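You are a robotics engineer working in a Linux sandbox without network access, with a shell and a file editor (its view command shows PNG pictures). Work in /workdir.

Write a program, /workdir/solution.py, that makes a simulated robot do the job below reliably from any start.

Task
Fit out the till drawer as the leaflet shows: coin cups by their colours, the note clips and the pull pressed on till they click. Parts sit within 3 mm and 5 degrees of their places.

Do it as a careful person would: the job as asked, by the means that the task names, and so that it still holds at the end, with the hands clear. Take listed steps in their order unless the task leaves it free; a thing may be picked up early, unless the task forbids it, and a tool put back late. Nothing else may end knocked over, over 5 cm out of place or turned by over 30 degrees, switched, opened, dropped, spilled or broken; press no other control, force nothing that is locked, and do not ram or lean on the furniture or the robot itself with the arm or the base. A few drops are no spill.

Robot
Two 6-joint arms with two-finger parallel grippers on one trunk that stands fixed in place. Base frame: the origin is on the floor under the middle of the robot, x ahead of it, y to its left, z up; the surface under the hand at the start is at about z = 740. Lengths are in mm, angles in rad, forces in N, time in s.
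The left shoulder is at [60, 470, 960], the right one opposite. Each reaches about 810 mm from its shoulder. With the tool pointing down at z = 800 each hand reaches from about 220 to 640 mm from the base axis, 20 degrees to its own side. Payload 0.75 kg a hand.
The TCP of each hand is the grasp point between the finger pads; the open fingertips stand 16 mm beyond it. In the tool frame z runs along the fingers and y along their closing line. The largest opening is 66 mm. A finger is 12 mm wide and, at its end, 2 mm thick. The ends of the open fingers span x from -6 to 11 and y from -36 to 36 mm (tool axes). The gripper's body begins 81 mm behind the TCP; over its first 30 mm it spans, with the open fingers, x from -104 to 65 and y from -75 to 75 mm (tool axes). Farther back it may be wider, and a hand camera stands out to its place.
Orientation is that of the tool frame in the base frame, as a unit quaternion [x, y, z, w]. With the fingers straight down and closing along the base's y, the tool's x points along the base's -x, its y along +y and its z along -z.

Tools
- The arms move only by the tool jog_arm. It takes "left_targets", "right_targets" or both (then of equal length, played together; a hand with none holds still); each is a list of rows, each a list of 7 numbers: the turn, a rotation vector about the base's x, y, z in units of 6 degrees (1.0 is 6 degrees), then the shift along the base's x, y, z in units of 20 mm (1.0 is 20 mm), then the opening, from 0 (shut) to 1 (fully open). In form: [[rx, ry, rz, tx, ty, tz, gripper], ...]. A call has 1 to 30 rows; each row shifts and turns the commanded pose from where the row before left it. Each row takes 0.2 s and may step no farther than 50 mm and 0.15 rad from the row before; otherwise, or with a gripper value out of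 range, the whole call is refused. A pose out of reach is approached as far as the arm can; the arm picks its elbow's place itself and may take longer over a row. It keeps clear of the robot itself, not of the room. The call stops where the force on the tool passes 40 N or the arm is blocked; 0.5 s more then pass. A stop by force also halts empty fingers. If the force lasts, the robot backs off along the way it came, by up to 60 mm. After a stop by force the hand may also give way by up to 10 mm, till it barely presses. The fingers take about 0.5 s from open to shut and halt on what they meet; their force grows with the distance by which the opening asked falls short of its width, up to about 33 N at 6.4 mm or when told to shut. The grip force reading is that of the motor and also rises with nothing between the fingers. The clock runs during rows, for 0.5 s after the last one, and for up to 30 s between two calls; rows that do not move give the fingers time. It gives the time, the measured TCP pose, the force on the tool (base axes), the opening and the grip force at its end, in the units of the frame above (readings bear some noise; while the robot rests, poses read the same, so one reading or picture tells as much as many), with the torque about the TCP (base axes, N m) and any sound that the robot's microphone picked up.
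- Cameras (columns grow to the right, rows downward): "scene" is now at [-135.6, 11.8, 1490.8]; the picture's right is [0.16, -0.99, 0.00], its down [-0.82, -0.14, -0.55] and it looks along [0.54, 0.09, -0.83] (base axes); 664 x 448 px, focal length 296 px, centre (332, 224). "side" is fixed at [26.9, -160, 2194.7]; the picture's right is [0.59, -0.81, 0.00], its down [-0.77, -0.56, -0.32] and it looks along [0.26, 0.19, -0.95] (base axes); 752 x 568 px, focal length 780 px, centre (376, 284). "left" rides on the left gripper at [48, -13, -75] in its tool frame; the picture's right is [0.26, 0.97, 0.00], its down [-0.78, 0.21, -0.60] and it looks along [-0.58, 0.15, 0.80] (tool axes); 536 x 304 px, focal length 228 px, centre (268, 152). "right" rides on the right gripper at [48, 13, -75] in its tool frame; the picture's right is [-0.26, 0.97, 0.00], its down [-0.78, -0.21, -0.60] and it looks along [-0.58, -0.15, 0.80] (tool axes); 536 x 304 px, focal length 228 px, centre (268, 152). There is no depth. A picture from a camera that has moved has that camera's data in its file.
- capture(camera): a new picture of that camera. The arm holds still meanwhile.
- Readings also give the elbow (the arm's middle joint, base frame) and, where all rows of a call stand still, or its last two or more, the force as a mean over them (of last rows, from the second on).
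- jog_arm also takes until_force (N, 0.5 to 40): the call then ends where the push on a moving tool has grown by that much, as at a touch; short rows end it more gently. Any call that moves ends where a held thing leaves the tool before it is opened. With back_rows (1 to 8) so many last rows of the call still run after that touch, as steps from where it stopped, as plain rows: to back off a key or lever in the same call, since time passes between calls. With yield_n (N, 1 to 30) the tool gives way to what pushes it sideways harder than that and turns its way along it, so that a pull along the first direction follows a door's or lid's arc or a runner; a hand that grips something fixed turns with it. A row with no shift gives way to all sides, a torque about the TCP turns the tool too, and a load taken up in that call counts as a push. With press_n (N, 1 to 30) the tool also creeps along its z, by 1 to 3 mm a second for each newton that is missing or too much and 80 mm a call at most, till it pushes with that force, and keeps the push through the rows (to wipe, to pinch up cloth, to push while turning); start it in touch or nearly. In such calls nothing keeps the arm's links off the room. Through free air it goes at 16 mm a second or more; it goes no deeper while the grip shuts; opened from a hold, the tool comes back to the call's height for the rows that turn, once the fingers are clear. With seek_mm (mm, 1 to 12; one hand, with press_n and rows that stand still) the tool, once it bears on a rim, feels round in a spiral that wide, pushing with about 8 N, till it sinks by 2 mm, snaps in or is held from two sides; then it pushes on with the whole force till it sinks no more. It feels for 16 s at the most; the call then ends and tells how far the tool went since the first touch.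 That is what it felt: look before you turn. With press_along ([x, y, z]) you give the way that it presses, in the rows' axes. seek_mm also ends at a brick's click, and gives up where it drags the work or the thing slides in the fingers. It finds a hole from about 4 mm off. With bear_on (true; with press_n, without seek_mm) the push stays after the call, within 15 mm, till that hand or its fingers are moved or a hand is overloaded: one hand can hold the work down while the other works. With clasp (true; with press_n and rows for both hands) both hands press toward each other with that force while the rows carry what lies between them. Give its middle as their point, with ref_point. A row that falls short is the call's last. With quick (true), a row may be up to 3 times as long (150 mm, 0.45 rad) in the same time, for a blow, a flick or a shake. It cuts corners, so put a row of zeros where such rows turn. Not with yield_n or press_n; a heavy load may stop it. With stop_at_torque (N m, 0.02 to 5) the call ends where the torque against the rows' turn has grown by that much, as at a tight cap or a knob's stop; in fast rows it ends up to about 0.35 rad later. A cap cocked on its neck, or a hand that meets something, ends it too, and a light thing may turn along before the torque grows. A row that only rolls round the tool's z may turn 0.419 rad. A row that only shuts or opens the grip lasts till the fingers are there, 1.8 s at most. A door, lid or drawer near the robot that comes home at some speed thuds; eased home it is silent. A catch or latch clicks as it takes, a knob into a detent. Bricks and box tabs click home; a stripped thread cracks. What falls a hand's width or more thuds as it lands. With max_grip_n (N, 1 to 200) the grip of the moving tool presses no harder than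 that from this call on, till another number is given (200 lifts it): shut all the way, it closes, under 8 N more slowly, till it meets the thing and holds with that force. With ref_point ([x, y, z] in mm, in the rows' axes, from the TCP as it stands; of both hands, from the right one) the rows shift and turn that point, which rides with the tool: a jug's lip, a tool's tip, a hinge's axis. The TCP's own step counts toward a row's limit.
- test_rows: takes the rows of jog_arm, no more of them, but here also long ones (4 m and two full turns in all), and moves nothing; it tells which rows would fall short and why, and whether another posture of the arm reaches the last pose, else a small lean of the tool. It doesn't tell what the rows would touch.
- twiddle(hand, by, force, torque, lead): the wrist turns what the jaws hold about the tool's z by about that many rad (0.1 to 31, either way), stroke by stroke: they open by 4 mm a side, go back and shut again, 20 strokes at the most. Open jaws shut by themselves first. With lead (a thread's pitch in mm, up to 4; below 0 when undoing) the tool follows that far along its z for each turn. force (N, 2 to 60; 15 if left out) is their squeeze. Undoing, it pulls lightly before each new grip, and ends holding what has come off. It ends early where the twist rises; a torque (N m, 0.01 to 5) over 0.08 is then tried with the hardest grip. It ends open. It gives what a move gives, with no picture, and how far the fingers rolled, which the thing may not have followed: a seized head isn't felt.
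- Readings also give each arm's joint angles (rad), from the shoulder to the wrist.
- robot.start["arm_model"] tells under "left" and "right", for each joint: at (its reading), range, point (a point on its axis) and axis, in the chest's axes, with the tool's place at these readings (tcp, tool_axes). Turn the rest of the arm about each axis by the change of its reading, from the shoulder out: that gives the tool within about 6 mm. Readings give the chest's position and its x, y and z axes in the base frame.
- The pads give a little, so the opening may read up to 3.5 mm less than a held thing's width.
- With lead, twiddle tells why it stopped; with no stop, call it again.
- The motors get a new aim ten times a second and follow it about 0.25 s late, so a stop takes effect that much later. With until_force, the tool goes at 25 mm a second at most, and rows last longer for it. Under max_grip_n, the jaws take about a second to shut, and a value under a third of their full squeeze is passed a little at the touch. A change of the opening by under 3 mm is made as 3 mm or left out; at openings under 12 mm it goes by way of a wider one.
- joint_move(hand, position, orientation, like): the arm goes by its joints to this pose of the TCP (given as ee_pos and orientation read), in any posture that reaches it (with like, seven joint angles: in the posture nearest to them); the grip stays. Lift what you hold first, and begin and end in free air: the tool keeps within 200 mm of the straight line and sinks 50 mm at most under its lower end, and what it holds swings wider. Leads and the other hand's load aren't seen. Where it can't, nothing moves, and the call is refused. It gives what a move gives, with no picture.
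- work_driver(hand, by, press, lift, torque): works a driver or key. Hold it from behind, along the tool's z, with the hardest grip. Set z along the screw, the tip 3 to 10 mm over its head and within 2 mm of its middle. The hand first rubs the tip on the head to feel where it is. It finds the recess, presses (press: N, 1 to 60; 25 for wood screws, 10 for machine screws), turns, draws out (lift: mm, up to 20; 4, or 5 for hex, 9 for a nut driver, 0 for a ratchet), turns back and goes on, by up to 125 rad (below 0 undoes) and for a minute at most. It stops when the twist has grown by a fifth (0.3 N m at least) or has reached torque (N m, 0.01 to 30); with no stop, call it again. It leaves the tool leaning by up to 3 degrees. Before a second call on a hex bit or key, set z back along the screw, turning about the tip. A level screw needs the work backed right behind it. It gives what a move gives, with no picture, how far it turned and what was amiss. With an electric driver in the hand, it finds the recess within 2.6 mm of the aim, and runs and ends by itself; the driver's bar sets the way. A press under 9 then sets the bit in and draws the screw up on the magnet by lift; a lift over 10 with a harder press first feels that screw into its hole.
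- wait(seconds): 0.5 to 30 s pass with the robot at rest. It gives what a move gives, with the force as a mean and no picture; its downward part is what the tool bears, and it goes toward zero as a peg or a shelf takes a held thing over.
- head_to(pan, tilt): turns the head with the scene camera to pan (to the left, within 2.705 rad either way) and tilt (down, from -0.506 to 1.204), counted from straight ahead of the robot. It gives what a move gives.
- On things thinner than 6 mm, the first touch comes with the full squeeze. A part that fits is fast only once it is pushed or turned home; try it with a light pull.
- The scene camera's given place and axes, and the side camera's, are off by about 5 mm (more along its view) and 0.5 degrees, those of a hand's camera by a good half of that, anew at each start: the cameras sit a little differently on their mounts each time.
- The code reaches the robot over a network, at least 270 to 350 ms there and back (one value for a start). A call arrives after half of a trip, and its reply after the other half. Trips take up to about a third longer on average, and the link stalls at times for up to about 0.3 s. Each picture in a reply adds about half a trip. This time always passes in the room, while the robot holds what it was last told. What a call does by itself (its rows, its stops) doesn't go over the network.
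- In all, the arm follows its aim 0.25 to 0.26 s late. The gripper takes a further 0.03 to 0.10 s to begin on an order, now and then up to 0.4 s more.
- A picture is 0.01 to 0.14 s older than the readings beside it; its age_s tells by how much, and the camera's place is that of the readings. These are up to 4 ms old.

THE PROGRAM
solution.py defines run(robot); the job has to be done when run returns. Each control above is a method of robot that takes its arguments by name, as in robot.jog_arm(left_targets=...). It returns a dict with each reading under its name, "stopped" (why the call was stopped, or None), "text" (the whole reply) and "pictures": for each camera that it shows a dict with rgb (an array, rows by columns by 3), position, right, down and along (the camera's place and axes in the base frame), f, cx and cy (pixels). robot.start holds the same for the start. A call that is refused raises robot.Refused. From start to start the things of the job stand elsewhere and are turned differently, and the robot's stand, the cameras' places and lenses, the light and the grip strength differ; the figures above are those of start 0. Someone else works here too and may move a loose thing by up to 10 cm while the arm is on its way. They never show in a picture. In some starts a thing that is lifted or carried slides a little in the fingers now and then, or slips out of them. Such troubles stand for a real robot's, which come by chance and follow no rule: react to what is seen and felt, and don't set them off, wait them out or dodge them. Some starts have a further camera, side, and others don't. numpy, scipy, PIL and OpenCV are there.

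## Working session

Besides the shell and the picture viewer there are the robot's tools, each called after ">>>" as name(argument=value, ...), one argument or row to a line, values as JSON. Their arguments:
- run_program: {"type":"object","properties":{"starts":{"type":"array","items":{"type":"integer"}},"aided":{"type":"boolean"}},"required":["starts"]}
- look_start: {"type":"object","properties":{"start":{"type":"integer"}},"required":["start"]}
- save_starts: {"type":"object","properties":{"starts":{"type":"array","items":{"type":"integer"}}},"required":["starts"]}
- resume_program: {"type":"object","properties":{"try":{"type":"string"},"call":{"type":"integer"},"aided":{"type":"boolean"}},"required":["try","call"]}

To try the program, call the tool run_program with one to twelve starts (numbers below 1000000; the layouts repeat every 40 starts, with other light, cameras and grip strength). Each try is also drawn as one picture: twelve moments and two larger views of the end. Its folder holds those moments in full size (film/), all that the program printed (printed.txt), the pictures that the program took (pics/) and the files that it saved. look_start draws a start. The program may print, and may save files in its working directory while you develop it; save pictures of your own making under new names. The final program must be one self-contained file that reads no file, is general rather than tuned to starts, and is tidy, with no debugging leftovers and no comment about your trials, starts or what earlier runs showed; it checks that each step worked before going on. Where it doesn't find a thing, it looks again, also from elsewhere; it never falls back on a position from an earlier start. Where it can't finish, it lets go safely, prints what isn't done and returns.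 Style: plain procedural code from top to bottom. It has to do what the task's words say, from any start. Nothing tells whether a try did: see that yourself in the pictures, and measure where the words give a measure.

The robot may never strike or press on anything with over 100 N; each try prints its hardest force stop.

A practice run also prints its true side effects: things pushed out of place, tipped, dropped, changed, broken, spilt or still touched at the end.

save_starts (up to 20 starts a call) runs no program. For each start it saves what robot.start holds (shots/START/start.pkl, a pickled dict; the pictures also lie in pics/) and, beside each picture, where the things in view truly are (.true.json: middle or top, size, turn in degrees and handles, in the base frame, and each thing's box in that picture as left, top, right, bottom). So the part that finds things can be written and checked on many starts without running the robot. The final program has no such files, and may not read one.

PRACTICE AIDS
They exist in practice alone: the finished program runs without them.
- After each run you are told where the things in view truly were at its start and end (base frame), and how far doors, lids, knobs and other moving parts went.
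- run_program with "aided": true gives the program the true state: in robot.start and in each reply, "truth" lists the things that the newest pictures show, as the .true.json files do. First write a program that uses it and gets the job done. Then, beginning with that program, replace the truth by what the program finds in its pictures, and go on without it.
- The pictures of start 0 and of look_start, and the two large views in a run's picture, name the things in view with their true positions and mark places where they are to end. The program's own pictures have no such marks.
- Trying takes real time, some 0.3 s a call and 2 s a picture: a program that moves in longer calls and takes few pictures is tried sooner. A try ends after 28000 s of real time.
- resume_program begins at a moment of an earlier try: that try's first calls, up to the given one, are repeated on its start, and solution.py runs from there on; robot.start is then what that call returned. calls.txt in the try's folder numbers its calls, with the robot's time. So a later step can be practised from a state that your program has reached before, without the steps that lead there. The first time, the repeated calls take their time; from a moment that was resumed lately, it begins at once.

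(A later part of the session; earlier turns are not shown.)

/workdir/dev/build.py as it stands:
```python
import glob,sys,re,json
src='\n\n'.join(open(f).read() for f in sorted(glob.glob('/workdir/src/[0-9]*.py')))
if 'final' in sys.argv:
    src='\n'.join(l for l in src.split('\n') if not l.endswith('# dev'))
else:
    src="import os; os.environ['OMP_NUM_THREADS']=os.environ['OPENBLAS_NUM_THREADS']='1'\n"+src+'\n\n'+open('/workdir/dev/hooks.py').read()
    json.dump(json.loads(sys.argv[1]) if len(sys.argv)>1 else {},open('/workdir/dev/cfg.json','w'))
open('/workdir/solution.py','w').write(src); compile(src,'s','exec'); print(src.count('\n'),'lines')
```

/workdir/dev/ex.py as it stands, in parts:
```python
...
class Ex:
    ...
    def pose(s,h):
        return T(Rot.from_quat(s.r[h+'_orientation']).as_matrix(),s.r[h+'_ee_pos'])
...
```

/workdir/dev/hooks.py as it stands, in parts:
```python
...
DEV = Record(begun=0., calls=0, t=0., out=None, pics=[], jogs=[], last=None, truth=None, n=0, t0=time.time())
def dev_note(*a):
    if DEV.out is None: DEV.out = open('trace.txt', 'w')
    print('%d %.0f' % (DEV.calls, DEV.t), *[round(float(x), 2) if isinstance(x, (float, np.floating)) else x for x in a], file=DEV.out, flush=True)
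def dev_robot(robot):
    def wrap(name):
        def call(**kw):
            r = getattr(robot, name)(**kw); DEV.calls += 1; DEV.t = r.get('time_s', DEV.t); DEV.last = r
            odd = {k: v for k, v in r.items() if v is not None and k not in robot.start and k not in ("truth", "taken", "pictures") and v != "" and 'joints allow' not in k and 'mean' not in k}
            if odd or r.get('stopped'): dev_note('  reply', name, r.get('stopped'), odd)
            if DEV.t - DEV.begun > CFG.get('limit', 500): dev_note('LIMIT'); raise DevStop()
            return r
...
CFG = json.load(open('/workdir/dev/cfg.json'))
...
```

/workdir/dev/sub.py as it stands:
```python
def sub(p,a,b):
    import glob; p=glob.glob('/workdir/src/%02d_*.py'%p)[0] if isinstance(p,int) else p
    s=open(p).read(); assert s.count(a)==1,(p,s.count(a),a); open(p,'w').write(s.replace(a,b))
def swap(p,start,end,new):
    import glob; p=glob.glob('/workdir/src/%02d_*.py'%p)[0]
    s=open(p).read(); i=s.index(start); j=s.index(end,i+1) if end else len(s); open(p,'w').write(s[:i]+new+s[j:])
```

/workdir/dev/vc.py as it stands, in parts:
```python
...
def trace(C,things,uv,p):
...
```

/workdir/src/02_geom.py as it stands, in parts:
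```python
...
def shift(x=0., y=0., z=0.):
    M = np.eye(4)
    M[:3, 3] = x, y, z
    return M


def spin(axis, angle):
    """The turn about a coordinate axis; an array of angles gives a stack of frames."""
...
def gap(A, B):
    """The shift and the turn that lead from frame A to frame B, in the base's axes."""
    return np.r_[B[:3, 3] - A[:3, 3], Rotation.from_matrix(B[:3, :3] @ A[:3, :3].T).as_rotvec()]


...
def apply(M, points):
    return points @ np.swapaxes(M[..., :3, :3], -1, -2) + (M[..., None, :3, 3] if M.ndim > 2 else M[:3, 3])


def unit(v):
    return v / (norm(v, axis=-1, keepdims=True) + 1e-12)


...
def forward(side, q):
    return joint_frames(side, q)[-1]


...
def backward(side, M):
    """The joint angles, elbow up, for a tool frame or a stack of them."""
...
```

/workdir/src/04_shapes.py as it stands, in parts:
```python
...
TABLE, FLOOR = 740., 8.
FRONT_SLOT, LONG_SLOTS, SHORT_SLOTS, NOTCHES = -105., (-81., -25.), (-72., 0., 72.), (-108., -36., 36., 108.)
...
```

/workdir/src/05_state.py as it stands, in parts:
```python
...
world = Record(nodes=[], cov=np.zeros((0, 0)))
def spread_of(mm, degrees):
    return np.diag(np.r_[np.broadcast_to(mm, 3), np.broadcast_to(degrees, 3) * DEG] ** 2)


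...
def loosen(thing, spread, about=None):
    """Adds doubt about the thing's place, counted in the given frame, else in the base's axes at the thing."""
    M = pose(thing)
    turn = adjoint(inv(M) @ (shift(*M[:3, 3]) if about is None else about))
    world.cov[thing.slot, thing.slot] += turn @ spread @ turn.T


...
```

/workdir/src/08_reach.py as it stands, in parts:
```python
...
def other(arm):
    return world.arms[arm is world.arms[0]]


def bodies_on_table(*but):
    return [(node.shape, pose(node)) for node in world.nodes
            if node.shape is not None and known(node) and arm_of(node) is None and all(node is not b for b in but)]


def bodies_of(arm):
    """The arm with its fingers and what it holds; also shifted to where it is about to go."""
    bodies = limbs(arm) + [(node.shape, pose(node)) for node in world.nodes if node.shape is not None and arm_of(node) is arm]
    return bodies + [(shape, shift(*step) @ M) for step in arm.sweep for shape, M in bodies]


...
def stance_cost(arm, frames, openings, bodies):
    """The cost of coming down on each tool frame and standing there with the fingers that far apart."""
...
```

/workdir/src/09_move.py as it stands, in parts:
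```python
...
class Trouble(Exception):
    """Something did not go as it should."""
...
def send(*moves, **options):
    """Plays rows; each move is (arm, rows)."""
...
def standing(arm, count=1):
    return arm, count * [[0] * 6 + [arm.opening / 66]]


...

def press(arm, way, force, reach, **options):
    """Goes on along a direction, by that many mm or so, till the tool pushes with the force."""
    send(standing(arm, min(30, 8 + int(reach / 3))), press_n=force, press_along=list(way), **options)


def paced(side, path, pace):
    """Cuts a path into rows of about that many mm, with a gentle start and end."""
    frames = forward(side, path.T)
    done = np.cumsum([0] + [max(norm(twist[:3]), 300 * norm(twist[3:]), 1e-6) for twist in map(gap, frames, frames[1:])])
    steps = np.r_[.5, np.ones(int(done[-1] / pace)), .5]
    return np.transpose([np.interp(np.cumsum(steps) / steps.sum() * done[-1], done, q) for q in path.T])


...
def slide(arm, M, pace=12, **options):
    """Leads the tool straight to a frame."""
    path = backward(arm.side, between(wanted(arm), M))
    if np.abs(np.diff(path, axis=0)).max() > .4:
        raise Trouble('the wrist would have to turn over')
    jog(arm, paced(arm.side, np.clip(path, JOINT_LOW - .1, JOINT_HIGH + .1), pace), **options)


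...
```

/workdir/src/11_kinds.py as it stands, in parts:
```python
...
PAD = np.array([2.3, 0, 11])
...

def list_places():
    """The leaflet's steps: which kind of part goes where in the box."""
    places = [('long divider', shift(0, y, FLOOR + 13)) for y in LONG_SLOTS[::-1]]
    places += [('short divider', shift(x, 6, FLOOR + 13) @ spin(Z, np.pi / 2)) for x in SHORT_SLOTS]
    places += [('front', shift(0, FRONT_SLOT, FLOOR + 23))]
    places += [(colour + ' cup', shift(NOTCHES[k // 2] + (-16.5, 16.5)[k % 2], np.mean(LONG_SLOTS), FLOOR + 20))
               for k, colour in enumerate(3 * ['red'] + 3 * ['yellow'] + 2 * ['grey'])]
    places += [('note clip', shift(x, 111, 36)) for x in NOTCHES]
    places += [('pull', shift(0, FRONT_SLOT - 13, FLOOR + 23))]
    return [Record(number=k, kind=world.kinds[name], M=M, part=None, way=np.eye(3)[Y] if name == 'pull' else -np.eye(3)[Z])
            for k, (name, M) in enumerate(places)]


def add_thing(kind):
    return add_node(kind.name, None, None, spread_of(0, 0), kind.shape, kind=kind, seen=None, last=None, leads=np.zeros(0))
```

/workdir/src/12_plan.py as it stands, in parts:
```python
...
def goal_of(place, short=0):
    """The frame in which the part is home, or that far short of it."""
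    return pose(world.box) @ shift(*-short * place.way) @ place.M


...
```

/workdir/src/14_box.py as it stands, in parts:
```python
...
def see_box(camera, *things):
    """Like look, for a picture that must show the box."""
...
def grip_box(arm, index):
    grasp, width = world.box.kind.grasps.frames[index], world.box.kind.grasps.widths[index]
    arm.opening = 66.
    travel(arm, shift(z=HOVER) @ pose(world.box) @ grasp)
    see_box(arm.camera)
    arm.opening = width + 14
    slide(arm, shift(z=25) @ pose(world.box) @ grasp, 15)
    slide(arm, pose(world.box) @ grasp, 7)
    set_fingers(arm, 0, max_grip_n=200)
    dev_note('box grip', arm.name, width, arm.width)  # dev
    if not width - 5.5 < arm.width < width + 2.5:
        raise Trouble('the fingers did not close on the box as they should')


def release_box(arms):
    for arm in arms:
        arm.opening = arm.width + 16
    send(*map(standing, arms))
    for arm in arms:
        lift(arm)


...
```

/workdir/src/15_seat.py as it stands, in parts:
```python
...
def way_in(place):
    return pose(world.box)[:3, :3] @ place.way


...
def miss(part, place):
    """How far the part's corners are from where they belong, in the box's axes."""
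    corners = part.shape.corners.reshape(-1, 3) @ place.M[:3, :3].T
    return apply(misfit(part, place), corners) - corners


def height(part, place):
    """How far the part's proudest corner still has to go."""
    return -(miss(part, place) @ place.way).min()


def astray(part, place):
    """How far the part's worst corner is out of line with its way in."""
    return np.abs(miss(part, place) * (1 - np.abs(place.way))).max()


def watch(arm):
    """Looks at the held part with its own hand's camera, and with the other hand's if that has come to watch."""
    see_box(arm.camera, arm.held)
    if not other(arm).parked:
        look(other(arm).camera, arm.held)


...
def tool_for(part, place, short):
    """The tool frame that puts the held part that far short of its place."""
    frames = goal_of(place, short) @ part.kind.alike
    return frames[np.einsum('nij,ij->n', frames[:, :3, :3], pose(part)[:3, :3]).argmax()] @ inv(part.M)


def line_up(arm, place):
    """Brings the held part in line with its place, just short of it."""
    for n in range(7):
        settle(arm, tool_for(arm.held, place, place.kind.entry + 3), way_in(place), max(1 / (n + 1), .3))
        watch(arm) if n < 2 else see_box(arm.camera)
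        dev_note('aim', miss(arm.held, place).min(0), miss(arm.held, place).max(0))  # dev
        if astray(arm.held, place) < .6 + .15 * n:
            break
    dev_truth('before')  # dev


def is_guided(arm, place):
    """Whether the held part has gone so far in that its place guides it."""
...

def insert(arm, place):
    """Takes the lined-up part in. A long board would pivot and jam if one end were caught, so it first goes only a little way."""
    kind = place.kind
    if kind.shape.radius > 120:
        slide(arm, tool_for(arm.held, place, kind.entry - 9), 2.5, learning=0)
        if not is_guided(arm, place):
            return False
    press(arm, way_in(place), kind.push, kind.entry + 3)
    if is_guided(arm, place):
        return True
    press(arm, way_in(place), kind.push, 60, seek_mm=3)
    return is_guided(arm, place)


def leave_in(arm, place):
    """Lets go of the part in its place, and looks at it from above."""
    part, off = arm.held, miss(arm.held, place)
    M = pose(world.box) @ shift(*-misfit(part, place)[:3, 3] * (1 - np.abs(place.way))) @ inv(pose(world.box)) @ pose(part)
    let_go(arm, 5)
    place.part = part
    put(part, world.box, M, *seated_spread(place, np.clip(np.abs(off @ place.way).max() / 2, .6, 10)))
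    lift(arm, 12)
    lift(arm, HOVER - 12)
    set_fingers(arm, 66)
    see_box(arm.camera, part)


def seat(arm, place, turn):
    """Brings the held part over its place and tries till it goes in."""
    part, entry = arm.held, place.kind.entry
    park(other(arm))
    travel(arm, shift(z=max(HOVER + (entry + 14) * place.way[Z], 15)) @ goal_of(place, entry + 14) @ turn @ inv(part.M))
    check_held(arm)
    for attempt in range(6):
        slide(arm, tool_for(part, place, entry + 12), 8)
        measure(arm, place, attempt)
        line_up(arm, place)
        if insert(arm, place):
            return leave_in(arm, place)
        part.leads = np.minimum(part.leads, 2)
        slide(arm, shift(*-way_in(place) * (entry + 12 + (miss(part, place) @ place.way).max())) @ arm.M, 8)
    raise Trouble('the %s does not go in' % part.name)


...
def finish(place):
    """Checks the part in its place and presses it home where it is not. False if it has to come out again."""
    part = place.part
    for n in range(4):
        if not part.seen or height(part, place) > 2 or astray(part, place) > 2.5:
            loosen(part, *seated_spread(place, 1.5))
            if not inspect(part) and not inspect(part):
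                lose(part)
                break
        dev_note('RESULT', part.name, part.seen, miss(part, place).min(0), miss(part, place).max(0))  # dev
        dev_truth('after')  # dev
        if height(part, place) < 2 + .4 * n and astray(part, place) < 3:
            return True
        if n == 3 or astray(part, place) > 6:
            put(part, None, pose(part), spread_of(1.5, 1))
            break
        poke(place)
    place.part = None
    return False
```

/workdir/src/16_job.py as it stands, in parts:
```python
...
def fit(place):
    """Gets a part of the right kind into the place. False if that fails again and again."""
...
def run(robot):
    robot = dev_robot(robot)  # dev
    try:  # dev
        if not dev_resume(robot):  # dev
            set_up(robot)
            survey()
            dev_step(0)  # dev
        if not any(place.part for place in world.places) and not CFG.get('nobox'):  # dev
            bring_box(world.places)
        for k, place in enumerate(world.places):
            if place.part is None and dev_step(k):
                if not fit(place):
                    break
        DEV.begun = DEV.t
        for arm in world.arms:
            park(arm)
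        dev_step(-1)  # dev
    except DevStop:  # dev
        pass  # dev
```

```bash
cd /workdir/dev; python3 - <<'EOF'
from sub import *
swap(9,'def press(','def paced(','''def press(arm, way, force, reach, **options):
    """Goes on along a direction, by that many mm or so, till the tool pushes with the force."""
    ahead = forward(arm.side, backward(arm.side, shift(*20 * way) @ arm.M) - arm.offset - arm.slack)
    way = unit(gap(forward(arm.side, arm.q), ahead)[:3])
    send(standing(arm, min(30, 8 + int(reach / 3))), press_n=force, press_along=way.tolist(), **options)


''')
swap(11,'def list_places','def add_thing','''def list_places():
    """The leaflet's steps: which kind of part goes where in the box, and along which way.
    Cups come in on a slant, which sets the first of two against its wall and the second against the first."""
    ex, ey, ez = np.eye(3)
    places = []

    def add(name, M, way=-ez, slant=0 * ex, beyond=0 * ex):
        places.append(Record(number=len(places), kind=world.kinds[name], M=M, way=way, slant=slant, beyond=beyond, part=None, clicked=False))

    for y in LONG_SLOTS[::-1]:
        add('long divider', shift(0, y, FLOOR + 13))
    for x in SHORT_SLOTS:
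        add('short divider', shift(x, 6, FLOOR + 13) @ spin(Z, np.pi / 2))
    add('front', shift(0, FRONT_SLOT, FLOOR + 23))
    for k, colour in enumerate(3 * ['red'] + 3 * ['yellow'] + 2 * ['grey']):
        side = -1 if k < 6 else 1
        add(colour + ' cup', shift(NOTCHES[k // 2] + side * (16.5, -16.5)[k % 2], np.mean(LONG_SLOTS), FLOOR + 20),
            slant=.16 * side * ex, beyond=(1.5, 4.9)[k % 2] * side * ex)
    for x in NOTCHES:
        add('note clip', shift(x, 111, 36))
    add('pull', shift(0, FRONT_SLOT - 13, FLOOR + 23), ey)
    return places


''')
sub(15,'''    return pose(world.box)[:3, :3] @ place.way
''','''    return pose(world.box)[:3, :3] @ unit(place.way + place.slant)
''')
sub(15,"    frames = goal_of(place, short) @ part.kind.alike\n","    frames = pose(world.box) @ shift(*place.beyond - short * (place.way + place.slant)) @ place.M @ part.kind.alike\n")
swap(15,'def astray(','def watch(','''def astray(part, place):
    """How far the part's worst corner is out of line with its way in."""
    off = miss(part, place) - place.beyond
    return np.abs((off - (off @ place.way).mean() * place.slant) * (1 - np.abs(place.way))).max()


''')
sub(15,'''    if not other(arm).parked:
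''','''    if not other(arm).parked and other(arm).opening:
''')
swap(15,'def insert(','def leave_in(','''def insert(arm, place):
    """Takes the lined-up part in. A long board would pivot and jam if one end were caught, so it first goes only a little way."""
    kind, clicks = place.kind, world.clicks
    if kind.shape.radius > 120:
        slide(arm, tool_for(arm.held, place, kind.entry - 9), 2.5, learning=0)
        if not is_guided(arm, place):
            return False
    press(arm, way_in(place), min(kind.push, 12), kind.entry + 3)
    guided, straight = is_guided(arm, place), pose(world.box)[:3, :3] @ place.way
    if not guided:
        press(arm, straight, min(kind.push, 12), 60, seek_mm=3)
        guided = is_guided(arm, place)
    if guided and kind.push > 12:
        press(arm, straight, kind.push, 10)
        is_guided(arm, place)  # dev
    press(arm, straight, 1, 0)
    place.clicked = world.clicks > clicks
    dev_note('eased', place.clicked, DEV.last[arm.name + '_wrist_force'], height(arm.held, place))  # dev
    return guided


def brace(arm):
    """Grips the box's back wall near its middle."""
    grasps, pusher = world.box.kind.grasps, other(arm)
    frames = pose(world.box) @ grasps.frames
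    costs = stance_cost(arm, frames, grasps.widths + 14, bodies_on_table() + bodies_of(pusher))
    costs += (apply(grasps.frames, PAD[None])[:, 0, X] / 12) ** 2
    if costs.min() > 60:
        raise Trouble('the box cannot be held')
    grip_box(arm, costs.argmin())


''')
swap(15,'        line_up(arm, place)\n        if insert','    raise Trouble(\'the %s does not go in','''        helpers = [other(arm)] * bool(place.way[Y])
        try:
            for helper in helpers:
                brace(helper)
                see_box(arm.camera, part)
            line_up(arm, place)
            if insert(arm, place):
                return leave_in(arm, place)
            slide(arm, shift(*-way_in(place) * (entry + 12 + (miss(part, place) @ place.way).max())) @ arm.M, 8)
        finally:
            release_box([helper for helper in helpers if not helper.opening])
        part.leads = np.minimum(part.leads, 2)
''')
sub(15,"    part, off = arm.held, miss(arm.held, place)\n","    part, off = arm.held, miss(arm.held, place)\n")
sub(15,"        if not part.seen or height(part, place) > 2 or astray(part, place) > 2.5:","        if not part.seen or height(part, place) > 2:")
sub(15,"        if height(part, place) < 2 + .4 * n and astray(part, place) < 3:","        if height(part, place) < 2 + .4 * n:")
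sub(15,"        if n == 3 or astray(part, place) > 6:","        if n == 3:")
sub(14,'''    for arm in arms:
        arm.opening = arm.width + 16
    send(*map(standing, arms))
''','''    for arm in arms:
        arm.opening = arm.width + 16
    if arms:
        send(*map(standing, arms))
''')
sub(14,'''    dev_note('box grip\'''','''    loosen(world.box, spread_of((2, 2, 0), (0, 0, .7)))
    dev_note('box grip\'''')
sub('hooks.py',"            if odd or r.get('stopped')","            if 'click' in r['text'] or 'sound' in r['text']: dev_note('SOUND', [l for l in r['text'].split('\\n') if 'click' in l or 'sound' in l])\n            if odd or r.get('stopped')")
sub(16,'''                if not fit(place):
                    break
''','''                try:  # dev
                    fit(place)
                except DevStop:  # dev
                    if CFG.get('halt'):  # dev
                        raise  # dev
''')
EOF
cat > tr.sh <<'EOF'
#!/bin/bash
# tr.sh RUN from to
awk -v a=${2:-0} -v b=${3:-99999} '$1>=a && $1<=b' /workdir/runs/$1*/trace.txt | grep -v "fit \|finds\|detect\|way round\|truth\|offsets" | sed 's/np.int64//g; s/np.float64//g' | cut -c1-${4:-150}
EOF
chmod +x tr.sh; cd ..; python3 dev/build.py '{"steps":[5,14,15,18],"limit":330}'
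```

```text
2143 lines
```

>>> run_program(
  starts=[40,42,50,55],
  aided=true,
)

```text
start 40: the program ran to its end; ended at 520 s after 283 calls; force stops 0; side effects: none; picture: runs/022_start40/film.png
truly, at the start (base frame, mm): till drawer box middle [541.0, -10.0, 767.0], turned -89.0 degrees; long divider middle [445.0, -248.0, 757.0], turned -5.0 degrees; long divider middle [441.0, -286.0, 757.0], turned -5.0 degrees; short divider middle [438.0, -324.0, 757.0], turned -5.0 degrees; short divider middle [434.0, -362.0, 757.0], turned -5.0 degrees; short divider middle [431.0, -399.0, 757.0], turned -5.0 degrees; oak front middle [449.0, -205.0, 767.0], turned 175.0 degrees; coin cup middle [412.0, 365.0, 760.0], turned -59.0 degrees; coin cup middle [412.0, 497.0, 760.0], turned 122.0 degrees; coin cup middle [333.0, 151.0, 760.0], turned -86.0 degrees; coin cup middle [351.0, 301.0, 760.0], turned -64.0 degrees; coin cup middle [493.0, 420.0, 760.0], turned -150.0 degrees; coin cup middle [331.0, 374.0, 760.0], turned 58.0 degrees; coin cup middle [360.0, 232.0, 760.0], turned -104.0 degrees; coin cup middle [452.0, 216.0, 760.0], turned -107.0 degrees; brass pull middle [346.0, 54.0, 748.0], turned -91.0 degrees
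truly, at the end (base frame, mm): till drawer box middle [434.0, -11.0, 767.0], turned -92.0 degrees; long divider middle [445.0, -248.0, 757.0], turned -5.0 degrees; long divider middle [441.0, -286.0, 757.0], turned -5.0 degrees; short divider middle [438.0, -324.0, 757.0], turned -5.0 degrees; short divider middle [434.0, -362.0, 757.0], turned -5.0 degrees; short divider middle [431.0, -399.0, 757.0], turned -5.0 degrees; oak front middle [329.0, -7.0, 771.0], turned -92.0 degrees; coin cup middle [412.0, 365.0, 760.0], turned -59.0 degrees; coin cup middle [412.0, 497.0, 760.0], turned 122.0 degrees; coin cup middle [424.0, 287.0, 760.0], turned -18.0 degrees; coin cup middle [351.0, 301.0, 760.0], turned -64.0 degrees; coin cup middle [493.0, 420.0, 760.0], turned -150.0 degrees; coin cup middle [331.0, 374.0, 760.0], turned 58.0 degrees; coin cup middle [360.0, 232.0, 760.0], turned -104.0 degrees; coin cup middle [452.0, 216.0, 760.0], turned -107.0 degrees; brass pull middle [314.0, -7.0, 770.0], turned -92.0 degrees
SURVEY t=114 b 2 d 3 d 4 d? 4 d? 4 d? 4 f 4 c 2 c 2 c 1 c 2 c 2 c 2 c 1 c 2 p 2 unknown: []
note clip: a part slipped out of the fingers
note clip: no way to take a note clip and get it to its place
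note clip: no way to take a note clip and get it to its place
note clip: no way to take a note clip and get it to its place
note clip: no way to take a note clip and get it to its place
note clip: no way to take a note clip and get it to its place
note clip: no way to take a note clip and get it to its place
note clip: no way to take a note clip and get it to its place
note clip: no way to take a note clip and get it to its place
note clip: no way to take a note clip and get it to its place
note clip: no way to take a note clip and get it to its place
note clip: no way to take a note clip and get it to its place
note clip: no way to take a note clip and get it to its place
note clip: no way to take a note clip and get it to its place
note clip: no way to take a note clip and get it to its place
note clip: no way to take a note clip and get it to its place
note clip: no way to take a note clip and get it to its place
note clip: no way to take a note clip and get it to its place
note clip: no way to take a note clip and get it to its place
note clip: no way to take a note clip and get it to its place
note clip: no way to take a note clip and get it to its place
note clip: no way to take a note clip and get it to its place
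note clip: no way to take a note clip and get it to its place
note clip: no way to take a note clip and get it to its place
note clip: no way to take a note clip and get it to its place
note clip: no way to take a note clip and get it to its place

start 42: the program ran to its end; ended at 1032 s after 586 calls; force stops 0; side effects: none; picture: runs/022_start42/film.png
truly, at the start (base frame, mm): till drawer box middle [483.0, -128.0, 767.0], turned 167.0 degrees; long divider middle [403.0, -369.0, 757.0], turned -5.0 degrees; long divider middle [400.0, -407.0, 757.0], turned -5.0 degrees; short divider middle [397.0, -445.0, 757.0], turned -5.0 degrees; short divider middle [394.0, -483.0, 757.0], turned -5.0 degrees; short divider middle [391.0, -521.0, 757.0], turned -5.0 degrees; oak front middle [407.0, -327.0, 767.0], turned 175.0 degrees; coin cup middle [385.0, 243.0, 760.0], turned -85.0 degrees; coin cup middle [356.0, 325.0, 760.0], turned -4.0 degrees; coin cup middle [423.0, 53.0, 760.0], turned 62.0 degrees; coin cup middle [320.0, 165.0, 760.0], turned -104.0 degrees; coin cup middle [436.0, 377.0, 760.0], turned -80.0 degrees; coin cup middle [292.0, 301.0, 760.0], turned 32.0 degrees; coin cup middle [322.0, 95.0, 760.0], turned -76.0 degrees; coin cup middle [474.0, 207.0, 760.0], turned -159.0 degrees; brass pull middle [283.0, -28.0, 748.0], turned -83.0 degrees
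truly, at the end (base frame, mm): till drawer box middle [390.0, -74.0, 767.0], turned 178.0 degrees; long divider middle [403.0, -369.0, 757.0], turned -5.0 degrees; long divider middle [400.0, -407.0, 757.0], turned -5.0 degrees; short divider middle [397.0, -445.0, 757.0], turned -5.0 degrees; short divider middle [394.0, -483.0, 757.0], turned -5.0 degrees; short divider middle [391.0, -521.0, 757.0], turned -5.0 degrees; oak front middle [395.0, 30.0, 771.0], turned 178.0 degrees; coin cup middle [385.0, 243.0, 760.0], turned -85.0 degrees; coin cup middle [356.0, 325.0, 760.0], turned -4.0 degrees; coin cup middle [425.0, 130.0, 760.0], turned 116.0 degrees; coin cup middle [320.0, 165.0, 760.0], turned -104.0 degrees; coin cup middle [436.0, 377.0, 760.0], turned -80.0 degrees; coin cup middle [292.0, 301.0, 760.0], turned 32.0 degrees; coin cup middle [322.0, 97.0, 760.0], turned -74.0 degrees; coin cup middle [474.0, 207.0, 760.0], turned -159.0 degrees; brass pull middle [395.0, 46.0, 770.0], turned 178.0 degrees
SURVEY t=86 b 7 d 7 d 7 d? 7 d? 7 d? 7 f? 7 c? 7 c 6 c 6 c 6 c 5 c 6 c 6 c 5 p 6 unknown: []
front: the front does not go in

start 50: the program crashed; ended at 178 s after 90 calls; force stops 1, the hardest at 40 N; side effects: none; picture: runs/022_start50/film.png
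truly, at the start (base frame, mm): till drawer box middle [481.0, -107.0, 767.0], turned -16.0 degrees; long divider middle [390.0, -330.0, 757.0], turned -5.0 degrees; long divider middle [386.0, -368.0, 757.0], turned -5.0 degrees; short divider middle [383.0, -406.0, 757.0], turned -5.0 degrees; short divider middle [395.0, -445.0, 757.0], turned -5.0 degrees; short divider middle [376.0, -481.0, 757.0], turned -5.0 degrees; oak front middle [394.0, -287.0, 767.0], turned 175.0 degrees; coin cup middle [392.0, 320.0, 760.0], turned -120.0 degrees; coin cup middle [320.0, 463.0, 760.0], turned 90.0 degrees; coin cup middle [454.0, 95.0, 760.0], turned 17.0 degrees; coin cup middle [383.0, 112.0, 760.0], turned -122.0 degrees; coin cup middle [396.0, 425.0, 760.0], turned 75.0 degrees; coin cup middle [308.0, 223.0, 760.0], turned -64.0 degrees; coin cup middle [282.0, 132.0, 760.0], turned -134.0 degrees; coin cup middle [424.0, 208.0, 760.0], turned -112.0 degrees; brass pull middle [274.0, 30.0, 748.0], turned -76.0 degrees
truly, at the end (base frame, mm): till drawer box middle [366.0, -68.0, 767.0], turned -23.0 degrees; long divider middle [390.0, -330.0, 757.0], turned -5.0 degrees; long divider middle [386.0, -368.0, 757.0], turned -5.0 degrees; short divider middle [383.0, -406.0, 757.0], turned -5.0 degrees; short divider middle [395.0, -445.0, 757.0], turned -5.0 degrees; short divider middle [376.0, -481.0, 757.0], turned -5.0 degrees; oak front middle [394.0, -287.0, 767.0], turned 175.0 degrees; coin cup middle [392.0, 320.0, 760.0], turned -120.0 degrees; coin cup middle [320.0, 463.0, 760.0], turned 90.0 degrees; coin cup middle [454.0, 95.0, 760.0], turned 17.0 degrees; coin cup middle [383.0, 112.0, 760.0], turned -122.0 degrees; coin cup middle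 [396.0, 425.0, 760.0], turned 75.0 degrees; coin cup middle [308.0, 223.0, 760.0], turned -64.0 degrees; coin cup middle [282.0, 132.0, 760.0], turned -134.0 degrees; coin cup middle [424.0, 208.0, 760.0], turned -112.0 degrees; brass pull middle [357.0, 181.0, 748.0], turned -32.0 degrees
SURVEY t=78 b 1 d? 2 d 1 d? 2 d? 3 d? 1 f? 1 c 0 c? 1 c 1 c 1 c? 1 c 1 c 1 c 1 p 1 unknown: []
Traceback (most recent call last):
  File "solution.py", line 2059, in run
    bring_box(world.places)
    ~~~~~~~~~^^^^^^^^^^^^^^
  File "solution.py", line 1743, in bring_box
    slide_box(goal)
    ~~~~~~~~~^^^^^^
  File "solution.py", line 1711, in slide_box
    send(*[(arm, rows_along(arm, backward(arm.side, path @ hold))) for arm, hold in zip(arms, holds)])
    ~~~~^^^^^^^^^^^^^^^^^^^^^^^^^^^^^^^^^^^^^^^^^^^^^^^^^^^^^^^^^^^^^^^^^^^^^^^^^^^^^^^^^^^^^^^^^^^^^^
  File "solution.py", line 879, in send
    raise Trouble(reply['stopped'])
<run_path>.Trouble: stopped in row 8 (left hand): the force on the tool passed its limit at 40 N (the readings are from after the stop); the commanded pose is now the measured one

start 55: the program crashed; ended at 321 s after 180 calls; force stops 0; side effects: none; picture: runs/022_start55/film.png
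truly, at the start (base frame, mm): till drawer box middle [537.0, 59.0, 767.0], turned 92.0 degrees; long divider middle [502.0, -206.0, 757.0], turned 6.0 degrees; long divider middle [506.0, -244.0, 757.0], turned 6.0 degrees; short divider middle [510.0, -282.0, 757.0], turned 6.0 degrees; short divider middle [514.0, -320.0, 757.0], turned 6.0 degrees; short divider middle [518.0, -357.0, 757.0], turned 6.0 degrees; oak front middle [504.0, -163.0, 767.0], turned -174.0 degrees; coin cup middle [383.0, 397.0, 760.0], turned -125.0 degrees; coin cup middle [426.0, 561.0, 760.0], turned 179.0 degrees; coin cup middle [424.0, 272.0, 760.0], turned -92.0 degrees; coin cup middle [311.0, 318.0, 760.0], turned -81.0 degrees; coin cup middle [336.0, 486.0, 760.0], turned 141.0 degrees; coin cup middle [289.0, 403.0, 760.0], turned 48.0 degrees; coin cup middle [353.0, 174.0, 760.0], turned -114.0 degrees; coin cup middle [398.0, 336.0, 760.0], turned -80.0 degrees; brass pull middle [319.0, 34.0, 748.0], turned -80.0 degrees
truly, at the end (base frame, mm): till drawer box middle [399.0, 59.0, 767.0], turned 102.0 degrees; long divider middle [502.0, -206.0, 757.0], turned 6.0 degrees; long divider middle [506.0, -244.0, 757.0], turned 6.0 degrees; short divider middle [510.0, -282.0, 757.0], turned 6.0 degrees; short divider middle [514.0, -320.0, 757.0], turned 6.0 degrees; short divider middle [518.0, -357.0, 757.0], turned 6.0 degrees; oak front middle [501.0, 81.0, 771.0], turned -78.0 degrees; coin cup middle [383.0, 397.0, 760.0], turned -125.0 degrees; coin cup middle [426.0, 561.0, 760.0], turned 179.0 degrees; coin cup middle [424.0, 272.0, 760.0], turned -92.0 degrees; coin cup middle [311.0, 318.0, 760.0], turned -81.0 degrees; coin cup middle [336.0, 486.0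, 760.0], turned 141.0 degrees; coin cup middle [289.0, 403.0, 760.0], turned 48.0 degrees; coin cup middle [314.0, 236.0, 760.0], turned -63.0 degrees; coin cup middle [398.0, 336.0, 760.0], turned -80.0 degrees; brass pull middle [426.0, 442.0, 748.0], turned -27.0 degrees
SURVEY t=83 b 5 d 6 d 7 d? 5 d 6 d? 7 f 6 c 6 c 7 c 6 c 6 c 6 c 6 c 6 c 6 p 5 unknown: []
Traceback (most recent call last):
  File "solution.py", line 2063, in run
    fit(place)
    ~~~^^^^^^^
  File "solution.py", line 2042, in fit
    if place.part and finish(place):
                      ~~~~~~^^^^^^^
  File "solution.py", line 1947, in finish
    poke(place)
    ~~~~^^^^^^^
  File "solution.py", line 1924, in poke
    press(arm, (0, 0, -1), part.kind.push + 4, height(part, place) + 10)
    ~~~~~^^^^^^^^^^^^^^^^^^^^^^^^^^^^^^^^^^^^^^^^^^^^^^^^^^^^^^^^^^^^^^^
  File "solution.py", line 917, in press
    ahead = forward(arm.side, backward(arm.side, shift(*20 * way) @ arm.M) - arm.offset - arm.slack)
                                                 ~~~~~^^^^^^^^^^^
TypeError: shift() takes from 0 to 3 positional arguments but 60 were given
```

```bash
cd /workdir && ls && wc -l src/* && ls runs | tail -12 && ls dev
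```

```text
dev
ortho.py
pics
runs
shots
solution.py
src
start0
survey.py
v
   20 src/01_head.py
   87 src/02_geom.py
  104 src/03_solid.py
   89 src/04_shapes.py
  123 src/05_state.py
  162 src/06_edges.py
  152 src/07_find.py
   90 src/08_reach.py
  164 src/09_move.py
  236 src/10_look.py
   92 src/11_kinds.py
  102 src/12_plan.py
  146 src/13_handle.py
  149 src/14_box.py
  204 src/15_seat.py
  121 src/16_job.py
 2041 total
015_start73
016_start40
016_start41
017_start41
018_start40
019_start40
020_start40
021_start40
022_start40
022_start42
022_start50
022_start55
__pycache__
build.py
cfg.json
e1.py
e2.py
e3.py
ex.py
exp.py
fake.py
finger.pkl
found9.pkl
hooks.py
kin.py
lib.py
models.py
mont.py
ov.py
pm.py
shapefit.py
shapes1.pkl
sub.py
t1.py
t10.py
t11.py
t12.py
t13.py
t14.py
t15.py
t16.py
t17.py
t2.py
t20.py
t21.py
t22.py
t23.py
t24.py
t25.py
t3.py
t30.py
t31.py
t32.py
t33.py
t34.py
t4.py
t5.py
t6.py
t7.py
t8.py
t9.py
tr.sh
vc.py
views58.pkl
```

```bash
cd /workdir && cat src/15_seat.py src/16_job.py
```

```text
# ---------------------------------------------------------------- seating a part

def way_in(place):
    return pose(world.box)[:3, :3] @ unit(place.way + place.slant)


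def side_doubt(part, place):
    """How unsure, at the worst corner and across the way in, the part's place is against the box."""
    spread, across = relation(part, world.box)[1], np.eye(3) - np.outer(place.way, place.way)
    across = across @ place.M[:3, :3]
    corners = [part.shape.low, part.shape.high]
    return max(np.linalg.eigvalsh(J @ spread @ J.T)[-1] for J in (across @ adjoint(shift(*-c))[:3] for c in corners)) ** .5


def misfit(part, place):
    """The frame, in the box's axes at the place, by which the part is off it."""
    frames = inv(shift(*place.M[:3, 3])) @ inv(pose(world.box)) @ pose(part) @ part.kind.alike
    frames[:, :3, :3] = frames[:, :3, :3] @ place.M[:3, :3].T
    return frames[np.trace(frames, 0, 1, 2).argmax()]


def miss(part, place):
    """How far the part's corners are from where they belong, in the box's axes."""
    corners = part.shape.corners.reshape(-1, 3) @ place.M[:3, :3].T
    return apply(misfit(part, place), corners) - corners


def height(part, place):
    """How far the part's proudest corner still has to go."""
    return -(miss(part, place) @ place.way).min()


def astray(part, place):
    """How far the part's worst corner is out of line with its way in."""
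    off = miss(part, place) - place.beyond
    return np.abs((off - (off @ place.way).mean() * place.slant) * (1 - np.abs(place.way))).max()


def watch(arm):
    """Looks at the held part with its own hand's camera, and with the other hand's if that has come to watch."""
    see_box(arm.camera, arm.held)
    if not other(arm).parked and other(arm).opening:
        look(other(arm).camera, arm.held)


def measure(arm, place, afresh):
    """Looks from more places, till it is well known how the held part lies over the box."""
    part, way = arm.held, way_in(place)
    watch(arm)
    for n in range(3):
        dev_note('doubt', side_doubt(part, place))  # dev
        if side_doubt(part, place) < .65 and part.seen and world.box.seen and (n or not afresh):
            break
        arm.sweep = [way * (place.kind.entry + 12), way * -30]
        try:
            inspect(part, world.box)
        finally:
            arm.sweep = ()


def tool_for(part, place, short):
    """The tool frame that puts the held part that far short of its place."""
    frames = pose(world.box) @ shift(*place.beyond - short * (place.way + place.slant)) @ place.M @ part.kind.alike
    return frames[np.einsum('nij,ij->n', frames[:, :3, :3], pose(part)[:3, :3]).argmax()] @ inv(part.M)


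def line_up(arm, place):
    """Brings the held part in line with its place, just short of it."""
    for n in range(7):
        settle(arm, tool_for(arm.held, place, place.kind.entry + 3), way_in(place), max(1 / (n + 1), .3))
        watch(arm) if n < 2 else see_box(arm.camera)
        dev_note('aim', miss(arm.held, place).min(0), miss(arm.held, place).max(0))  # dev
        if astray(arm.held, place) < .6 + .15 * n:
            break
    dev_truth('before')  # dev


def is_guided(arm, place):
    """Whether the held part has gone so far in that its place guides it."""
    part = arm.held
    loosen(part, spread_of((1, 0, 1), (0, 2, 0)), arm.M @ shift(*PAD))
    loosen(world.box, spread_of((1, 1, 0), (0, 0, .3)))
    dev_note('pressed', height(part, place), DEV.last[arm.name + '_wrist_force'])  # dev
    watch(arm)
    dev_note('height', miss(part, place).min(0), miss(part, place).max(0))  # dev
    dev_truth('pressed')  # dev
    return height(part, place) < place.kind.guided


def insert(arm, place):
    """Takes the lined-up part in. A long board would pivot and jam if one end were caught, so it first goes only a little way."""
    kind, clicks = place.kind, world.clicks
    if kind.shape.radius > 120:
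        slide(arm, tool_for(arm.held, place, kind.entry - 9), 2.5, learning=0)
        if not is_guided(arm, place):
            return False
    press(arm, way_in(place), min(kind.push, 12), kind.entry + 3)
    guided, straight = is_guided(arm, place), pose(world.box)[:3, :3] @ place.way
    if not guided:
        press(arm, straight, min(kind.push, 12), 60, seek_mm=3)
        guided = is_guided(arm, place)
    if guided and kind.push > 12:
        press(arm, straight, kind.push, 10)
        is_guided(arm, place)  # dev
    press(arm, straight, 1, 0)
    place.clicked = world.clicks > clicks
    dev_note('eased', place.clicked, DEV.last[arm.name + '_wrist_force'], height(arm.held, place))  # dev
    return guided


def brace(arm):
    """Grips the box's back wall near its middle."""
    grasps, pusher = world.box.kind.grasps, other(arm)
    frames = pose(world.box) @ grasps.frames
    costs = stance_cost(arm, frames, grasps.widths + 14, bodies_on_table() + bodies_of(pusher))
    costs += (apply(grasps.frames, PAD[None])[:, 0, X] / 12) ** 2
    if costs.min() > 60:
        raise Trouble('the box cannot be held')
    grip_box(arm, costs.argmin())


def leave_in(arm, place):
    """Lets go of the part in its place, and looks at it from above."""
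    part, off = arm.held, miss(arm.held, place)
    M = pose(world.box) @ shift(*-misfit(part, place)[:3, 3] * (1 - np.abs(place.way))) @ inv(pose(world.box)) @ pose(part)
    let_go(arm, 5)
    place.part = part
    put(part, world.box, M, *seated_spread(place, np.clip(np.abs(off @ place.way).max() / 2, .6, 10)))
    lift(arm, 12)
    lift(arm, HOVER - 12)
    set_fingers(arm, 66)
    see_box(arm.camera, part)


def seat(arm, place, turn):
    """Brings the held part over its place and tries till it goes in."""
    part, entry = arm.held, place.kind.entry
    park(other(arm))
    travel(arm, shift(z=max(HOVER + (entry + 14) * place.way[Z], 15)) @ goal_of(place, entry + 14) @ turn @ inv(part.M))
    check_held(arm)
    for attempt in range(6):
        slide(arm, tool_for(part, place, entry + 12), 8)
        measure(arm, place, attempt)
        helpers = [other(arm)] * bool(place.way[Y])
        try:
            for helper in helpers:
                brace(helper)
                see_box(arm.camera, part)
            line_up(arm, place)
            if insert(arm, place):
                return leave_in(arm, place)
            slide(arm, shift(*-way_in(place) * (entry + 12 + (miss(part, place) @ place.way).max())) @ arm.M, 8)
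        finally:
            release_box([helper for helper in helpers if not helper.opening])
        part.leads = np.minimum(part.leads, 2)
    raise Trouble('the %s does not go in' % part.name)


def poke(place):
    """Presses with shut fingertips where the part stands proudest."""
    part, choices = place.part, []
    leans = [spin(Z, turn) @ spin(X, a) @ spin(Y, np.pi + b) @ shift(-2.6, 0, -16)
             for turn in (0, np.pi) for a in (-.3, 0, .3) for b in (-.4, -.2, 0, .2, .4)]
    M = shift(*place.M[:3, 3]) @ misfit(part, place) @ place.M @ shift(*-place.M[:3, :3].T @ place.M[:3, 3])
    for point, yaw in part.kind.pokes:
        frames = shift(*apply(M, np.array(point))) @ spin(Z, yaw + twist_of(place.M)[5]) @ leans
        for arm in world.arms:
            costs = stance_cost(arm, shift(z=5) @ pose(world.box) @ frames, 0, bodies_on_table()) - apply(M, np.array(point))[Z]
            choices.append((costs.min() + arm.parked, arm, frames[costs.argmin()]))
    cost, arm, frame = min(choices, key=lambda choice: choice[0])
    if cost == np.inf:
        raise Trouble('the %s cannot be pressed' % part.name)
    park(other(arm))
    travel(arm, shift(z=40) @ pose(world.box) @ frame)
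    see_box(arm.camera)
    set_fingers(arm, 0)
    slide(arm, shift(z=6) @ pose(world.box) @ frame)
    settle(arm, shift(z=4) @ pose(world.box) @ frame, -np.eye(3)[Z], 1)
    press(arm, (0, 0, -1), part.kind.push + 4, height(part, place) + 10)
    lift(arm)
    set_fingers(arm, 66)
    loosen(part, *seated_spread(place, 4))
    see_box(arm.camera, part)


def finish(place):
    """Checks the part in its place and presses it home where it is not. False if it has to come out again."""
    part = place.part
    for n in range(4):
        if not part.seen or height(part, place) > 2:
            loosen(part, *seated_spread(place, 1.5))
            if not inspect(part) and not inspect(part):
                lose(part)
                break
        dev_note('RESULT', part.name, part.seen, miss(part, place).min(0), miss(part, place).max(0))  # dev
        dev_truth('after')  # dev
        if height(part, place) < 2 + .4 * n:
            return True
        if n == 3:
            put(part, None, pose(part), spread_of(1.5, 1))
            break
        poke(place)
    place.part = None
    return False
# ---------------------------------------------------------------- the job

def set_up(robot):
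    world.robot, world.clicks, world.begun = robot, 0, False
    world.upper_arm = solid([block(-30, 85, -35, 35, -20, 330)], 'black', 14)
    world.forearm = solid([block(-30, 30, -35, 35, -30, 320)], 'black', 10)
    world.arms = [add_arm('left', 1, robot.start), add_arm('right', -1, robot.start)]
    add_node('platform', None, np.eye(4), spread_of(0, 0), solid([block(-300, 160, -650, 650, 700, 835)], 'black', 40))
    world.kinds = make_kinds()
    world.places = list_places()
    world.box, *world.fixtures = (add_thing(world.kinds[name]) for name in ('box', 'leaflet', 'rack', 'rail'))
    world.parts = [add_thing(place.kind) for place in world.places]
    for arm in world.arms:
        joint_move(arm, parking(arm))
        arm.parked = True
    robot.head_to(pan=.05, tilt=.93)
    world.scene = add_node('scene', None, np.eye(4), spread_of((5, 5, 8), .5))
    world.scene.M = camera_frame(snap(world.scene))


def survey():
    """Finds the things, and learns the errors of joints and cameras from looks at the box."""
    outline_table(world.scene)
    detect(world.scene, [world.box, *world.fixtures])
    detect(world.scene, [part for part in world.parts if part.kind.plain])
    if world.box.M is None:
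        raise Trouble('the box was not found')
    for arm in world.arms:
        look(arm.camera)
        for distance in (280, 240, 200, 180, 180, 180):
            go_and_see(pose(world.box)[:3, 3] + [*rng.normal(size=2) * 30, 25], [world.box], [arm], distance, distance / 5)
            look(arm.camera, world.box)
        dev_note('offsets', arm.name, arm.offset / DEG, np.sqrt(np.diag(world.cov)[arm.slot]) / DEG)  # dev
    for fixture in world.fixtures[1:]:
        if known(fixture):
            camera = go_and_see(pose(fixture)[:3, 3], distance=240, margin=55)
            review(camera)
            detect(camera, world.parts)
    search(world.fixtures + world.parts)
    world.begun = True
    dev_survey()  # dev


def recover():
    """Gets the hands up and away from whatever they were at."""
    for arm in world.arms:
        if arm.M[Z, Z] < -.4 and arm.M[Z, 3] < TABLE + 100:
            if not arm.held and arm.opening < arm.width:
                set_fingers(arm, arm.width + 10)
            lift(arm, TABLE + 125 - arm.M[Z, 3])


def advance(place, whim):
    """Does the next thing that brings a part nearer to the place."""
    onward, arm = onward_costs(place), next((arm for arm in world.arms if arm.held), None)
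    if arm is None:
        parts = [part for part in world.parts if part.kind is place.kind and part.parent is None]
        if all(part.M is None for part in parts):
            search(parts)
        if all(part.M is None for part in parts):
            raise Trouble('no %s is to be found' % place.kind.name)
        part, arm, index, extra = best_pick([part for part in parts if part.M is not None], onward, whim)
        if not take(part, arm, index, extra):
            return
        lift(arm)
    part = arm.held
    if part.kind is not place.kind:
        return put_away(arm)
    costs = placing_costs(arm, place, inv(part.M)[None], part.width + 1)[:, 0]
    costs += np.inf if part.kind.grasps.costs[grasp_of(part)] >= 2 else 0
    dev_note('direct', costs)  # dev
    if change_grip(arm, onward, costs.min() - 2):
        return
    if costs.min() == np.inf:
        return put_away(arm)
    seat(arm, place, place.kind.alike[costs.argmin()])


def fit(place):
    """Gets a part of the right kind into the place. False if that fails again and again."""
    troubled = False
    for attempt in range(25):
        try:
            if troubled:
                troubled = False
                recover()
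            if not known(world.box):
                search([world.box])
            elif place.part is None:
                advance(place, attempt // 4)
            if place.part and finish(place):
                return True
        except Trouble as trouble:
            print('%s: %s' % (place.kind.name, trouble))
            dev_note('TROUBLE', trouble)  # dev
            troubled = True
    return False


def run(robot):
    robot = dev_robot(robot)  # dev
    try:  # dev
        if not dev_resume(robot):  # dev
            set_up(robot)
            survey()
            dev_step(0)  # dev
        if not any(place.part for place in world.places) and not CFG.get('nobox'):  # dev
            bring_box(world.places)
        for k, place in enumerate(world.places):
            if place.part is None and dev_step(k):
                try:  # dev
                    fit(place)
                except DevStop:  # dev
                    if CFG.get('halt'):  # dev
                        raise  # dev
        DEV.begun = DEV.t
        for arm in world.arms:
            park(arm)
        dev_step(-1)  # dev
    except DevStop:  # dev
        pass  # dev
```

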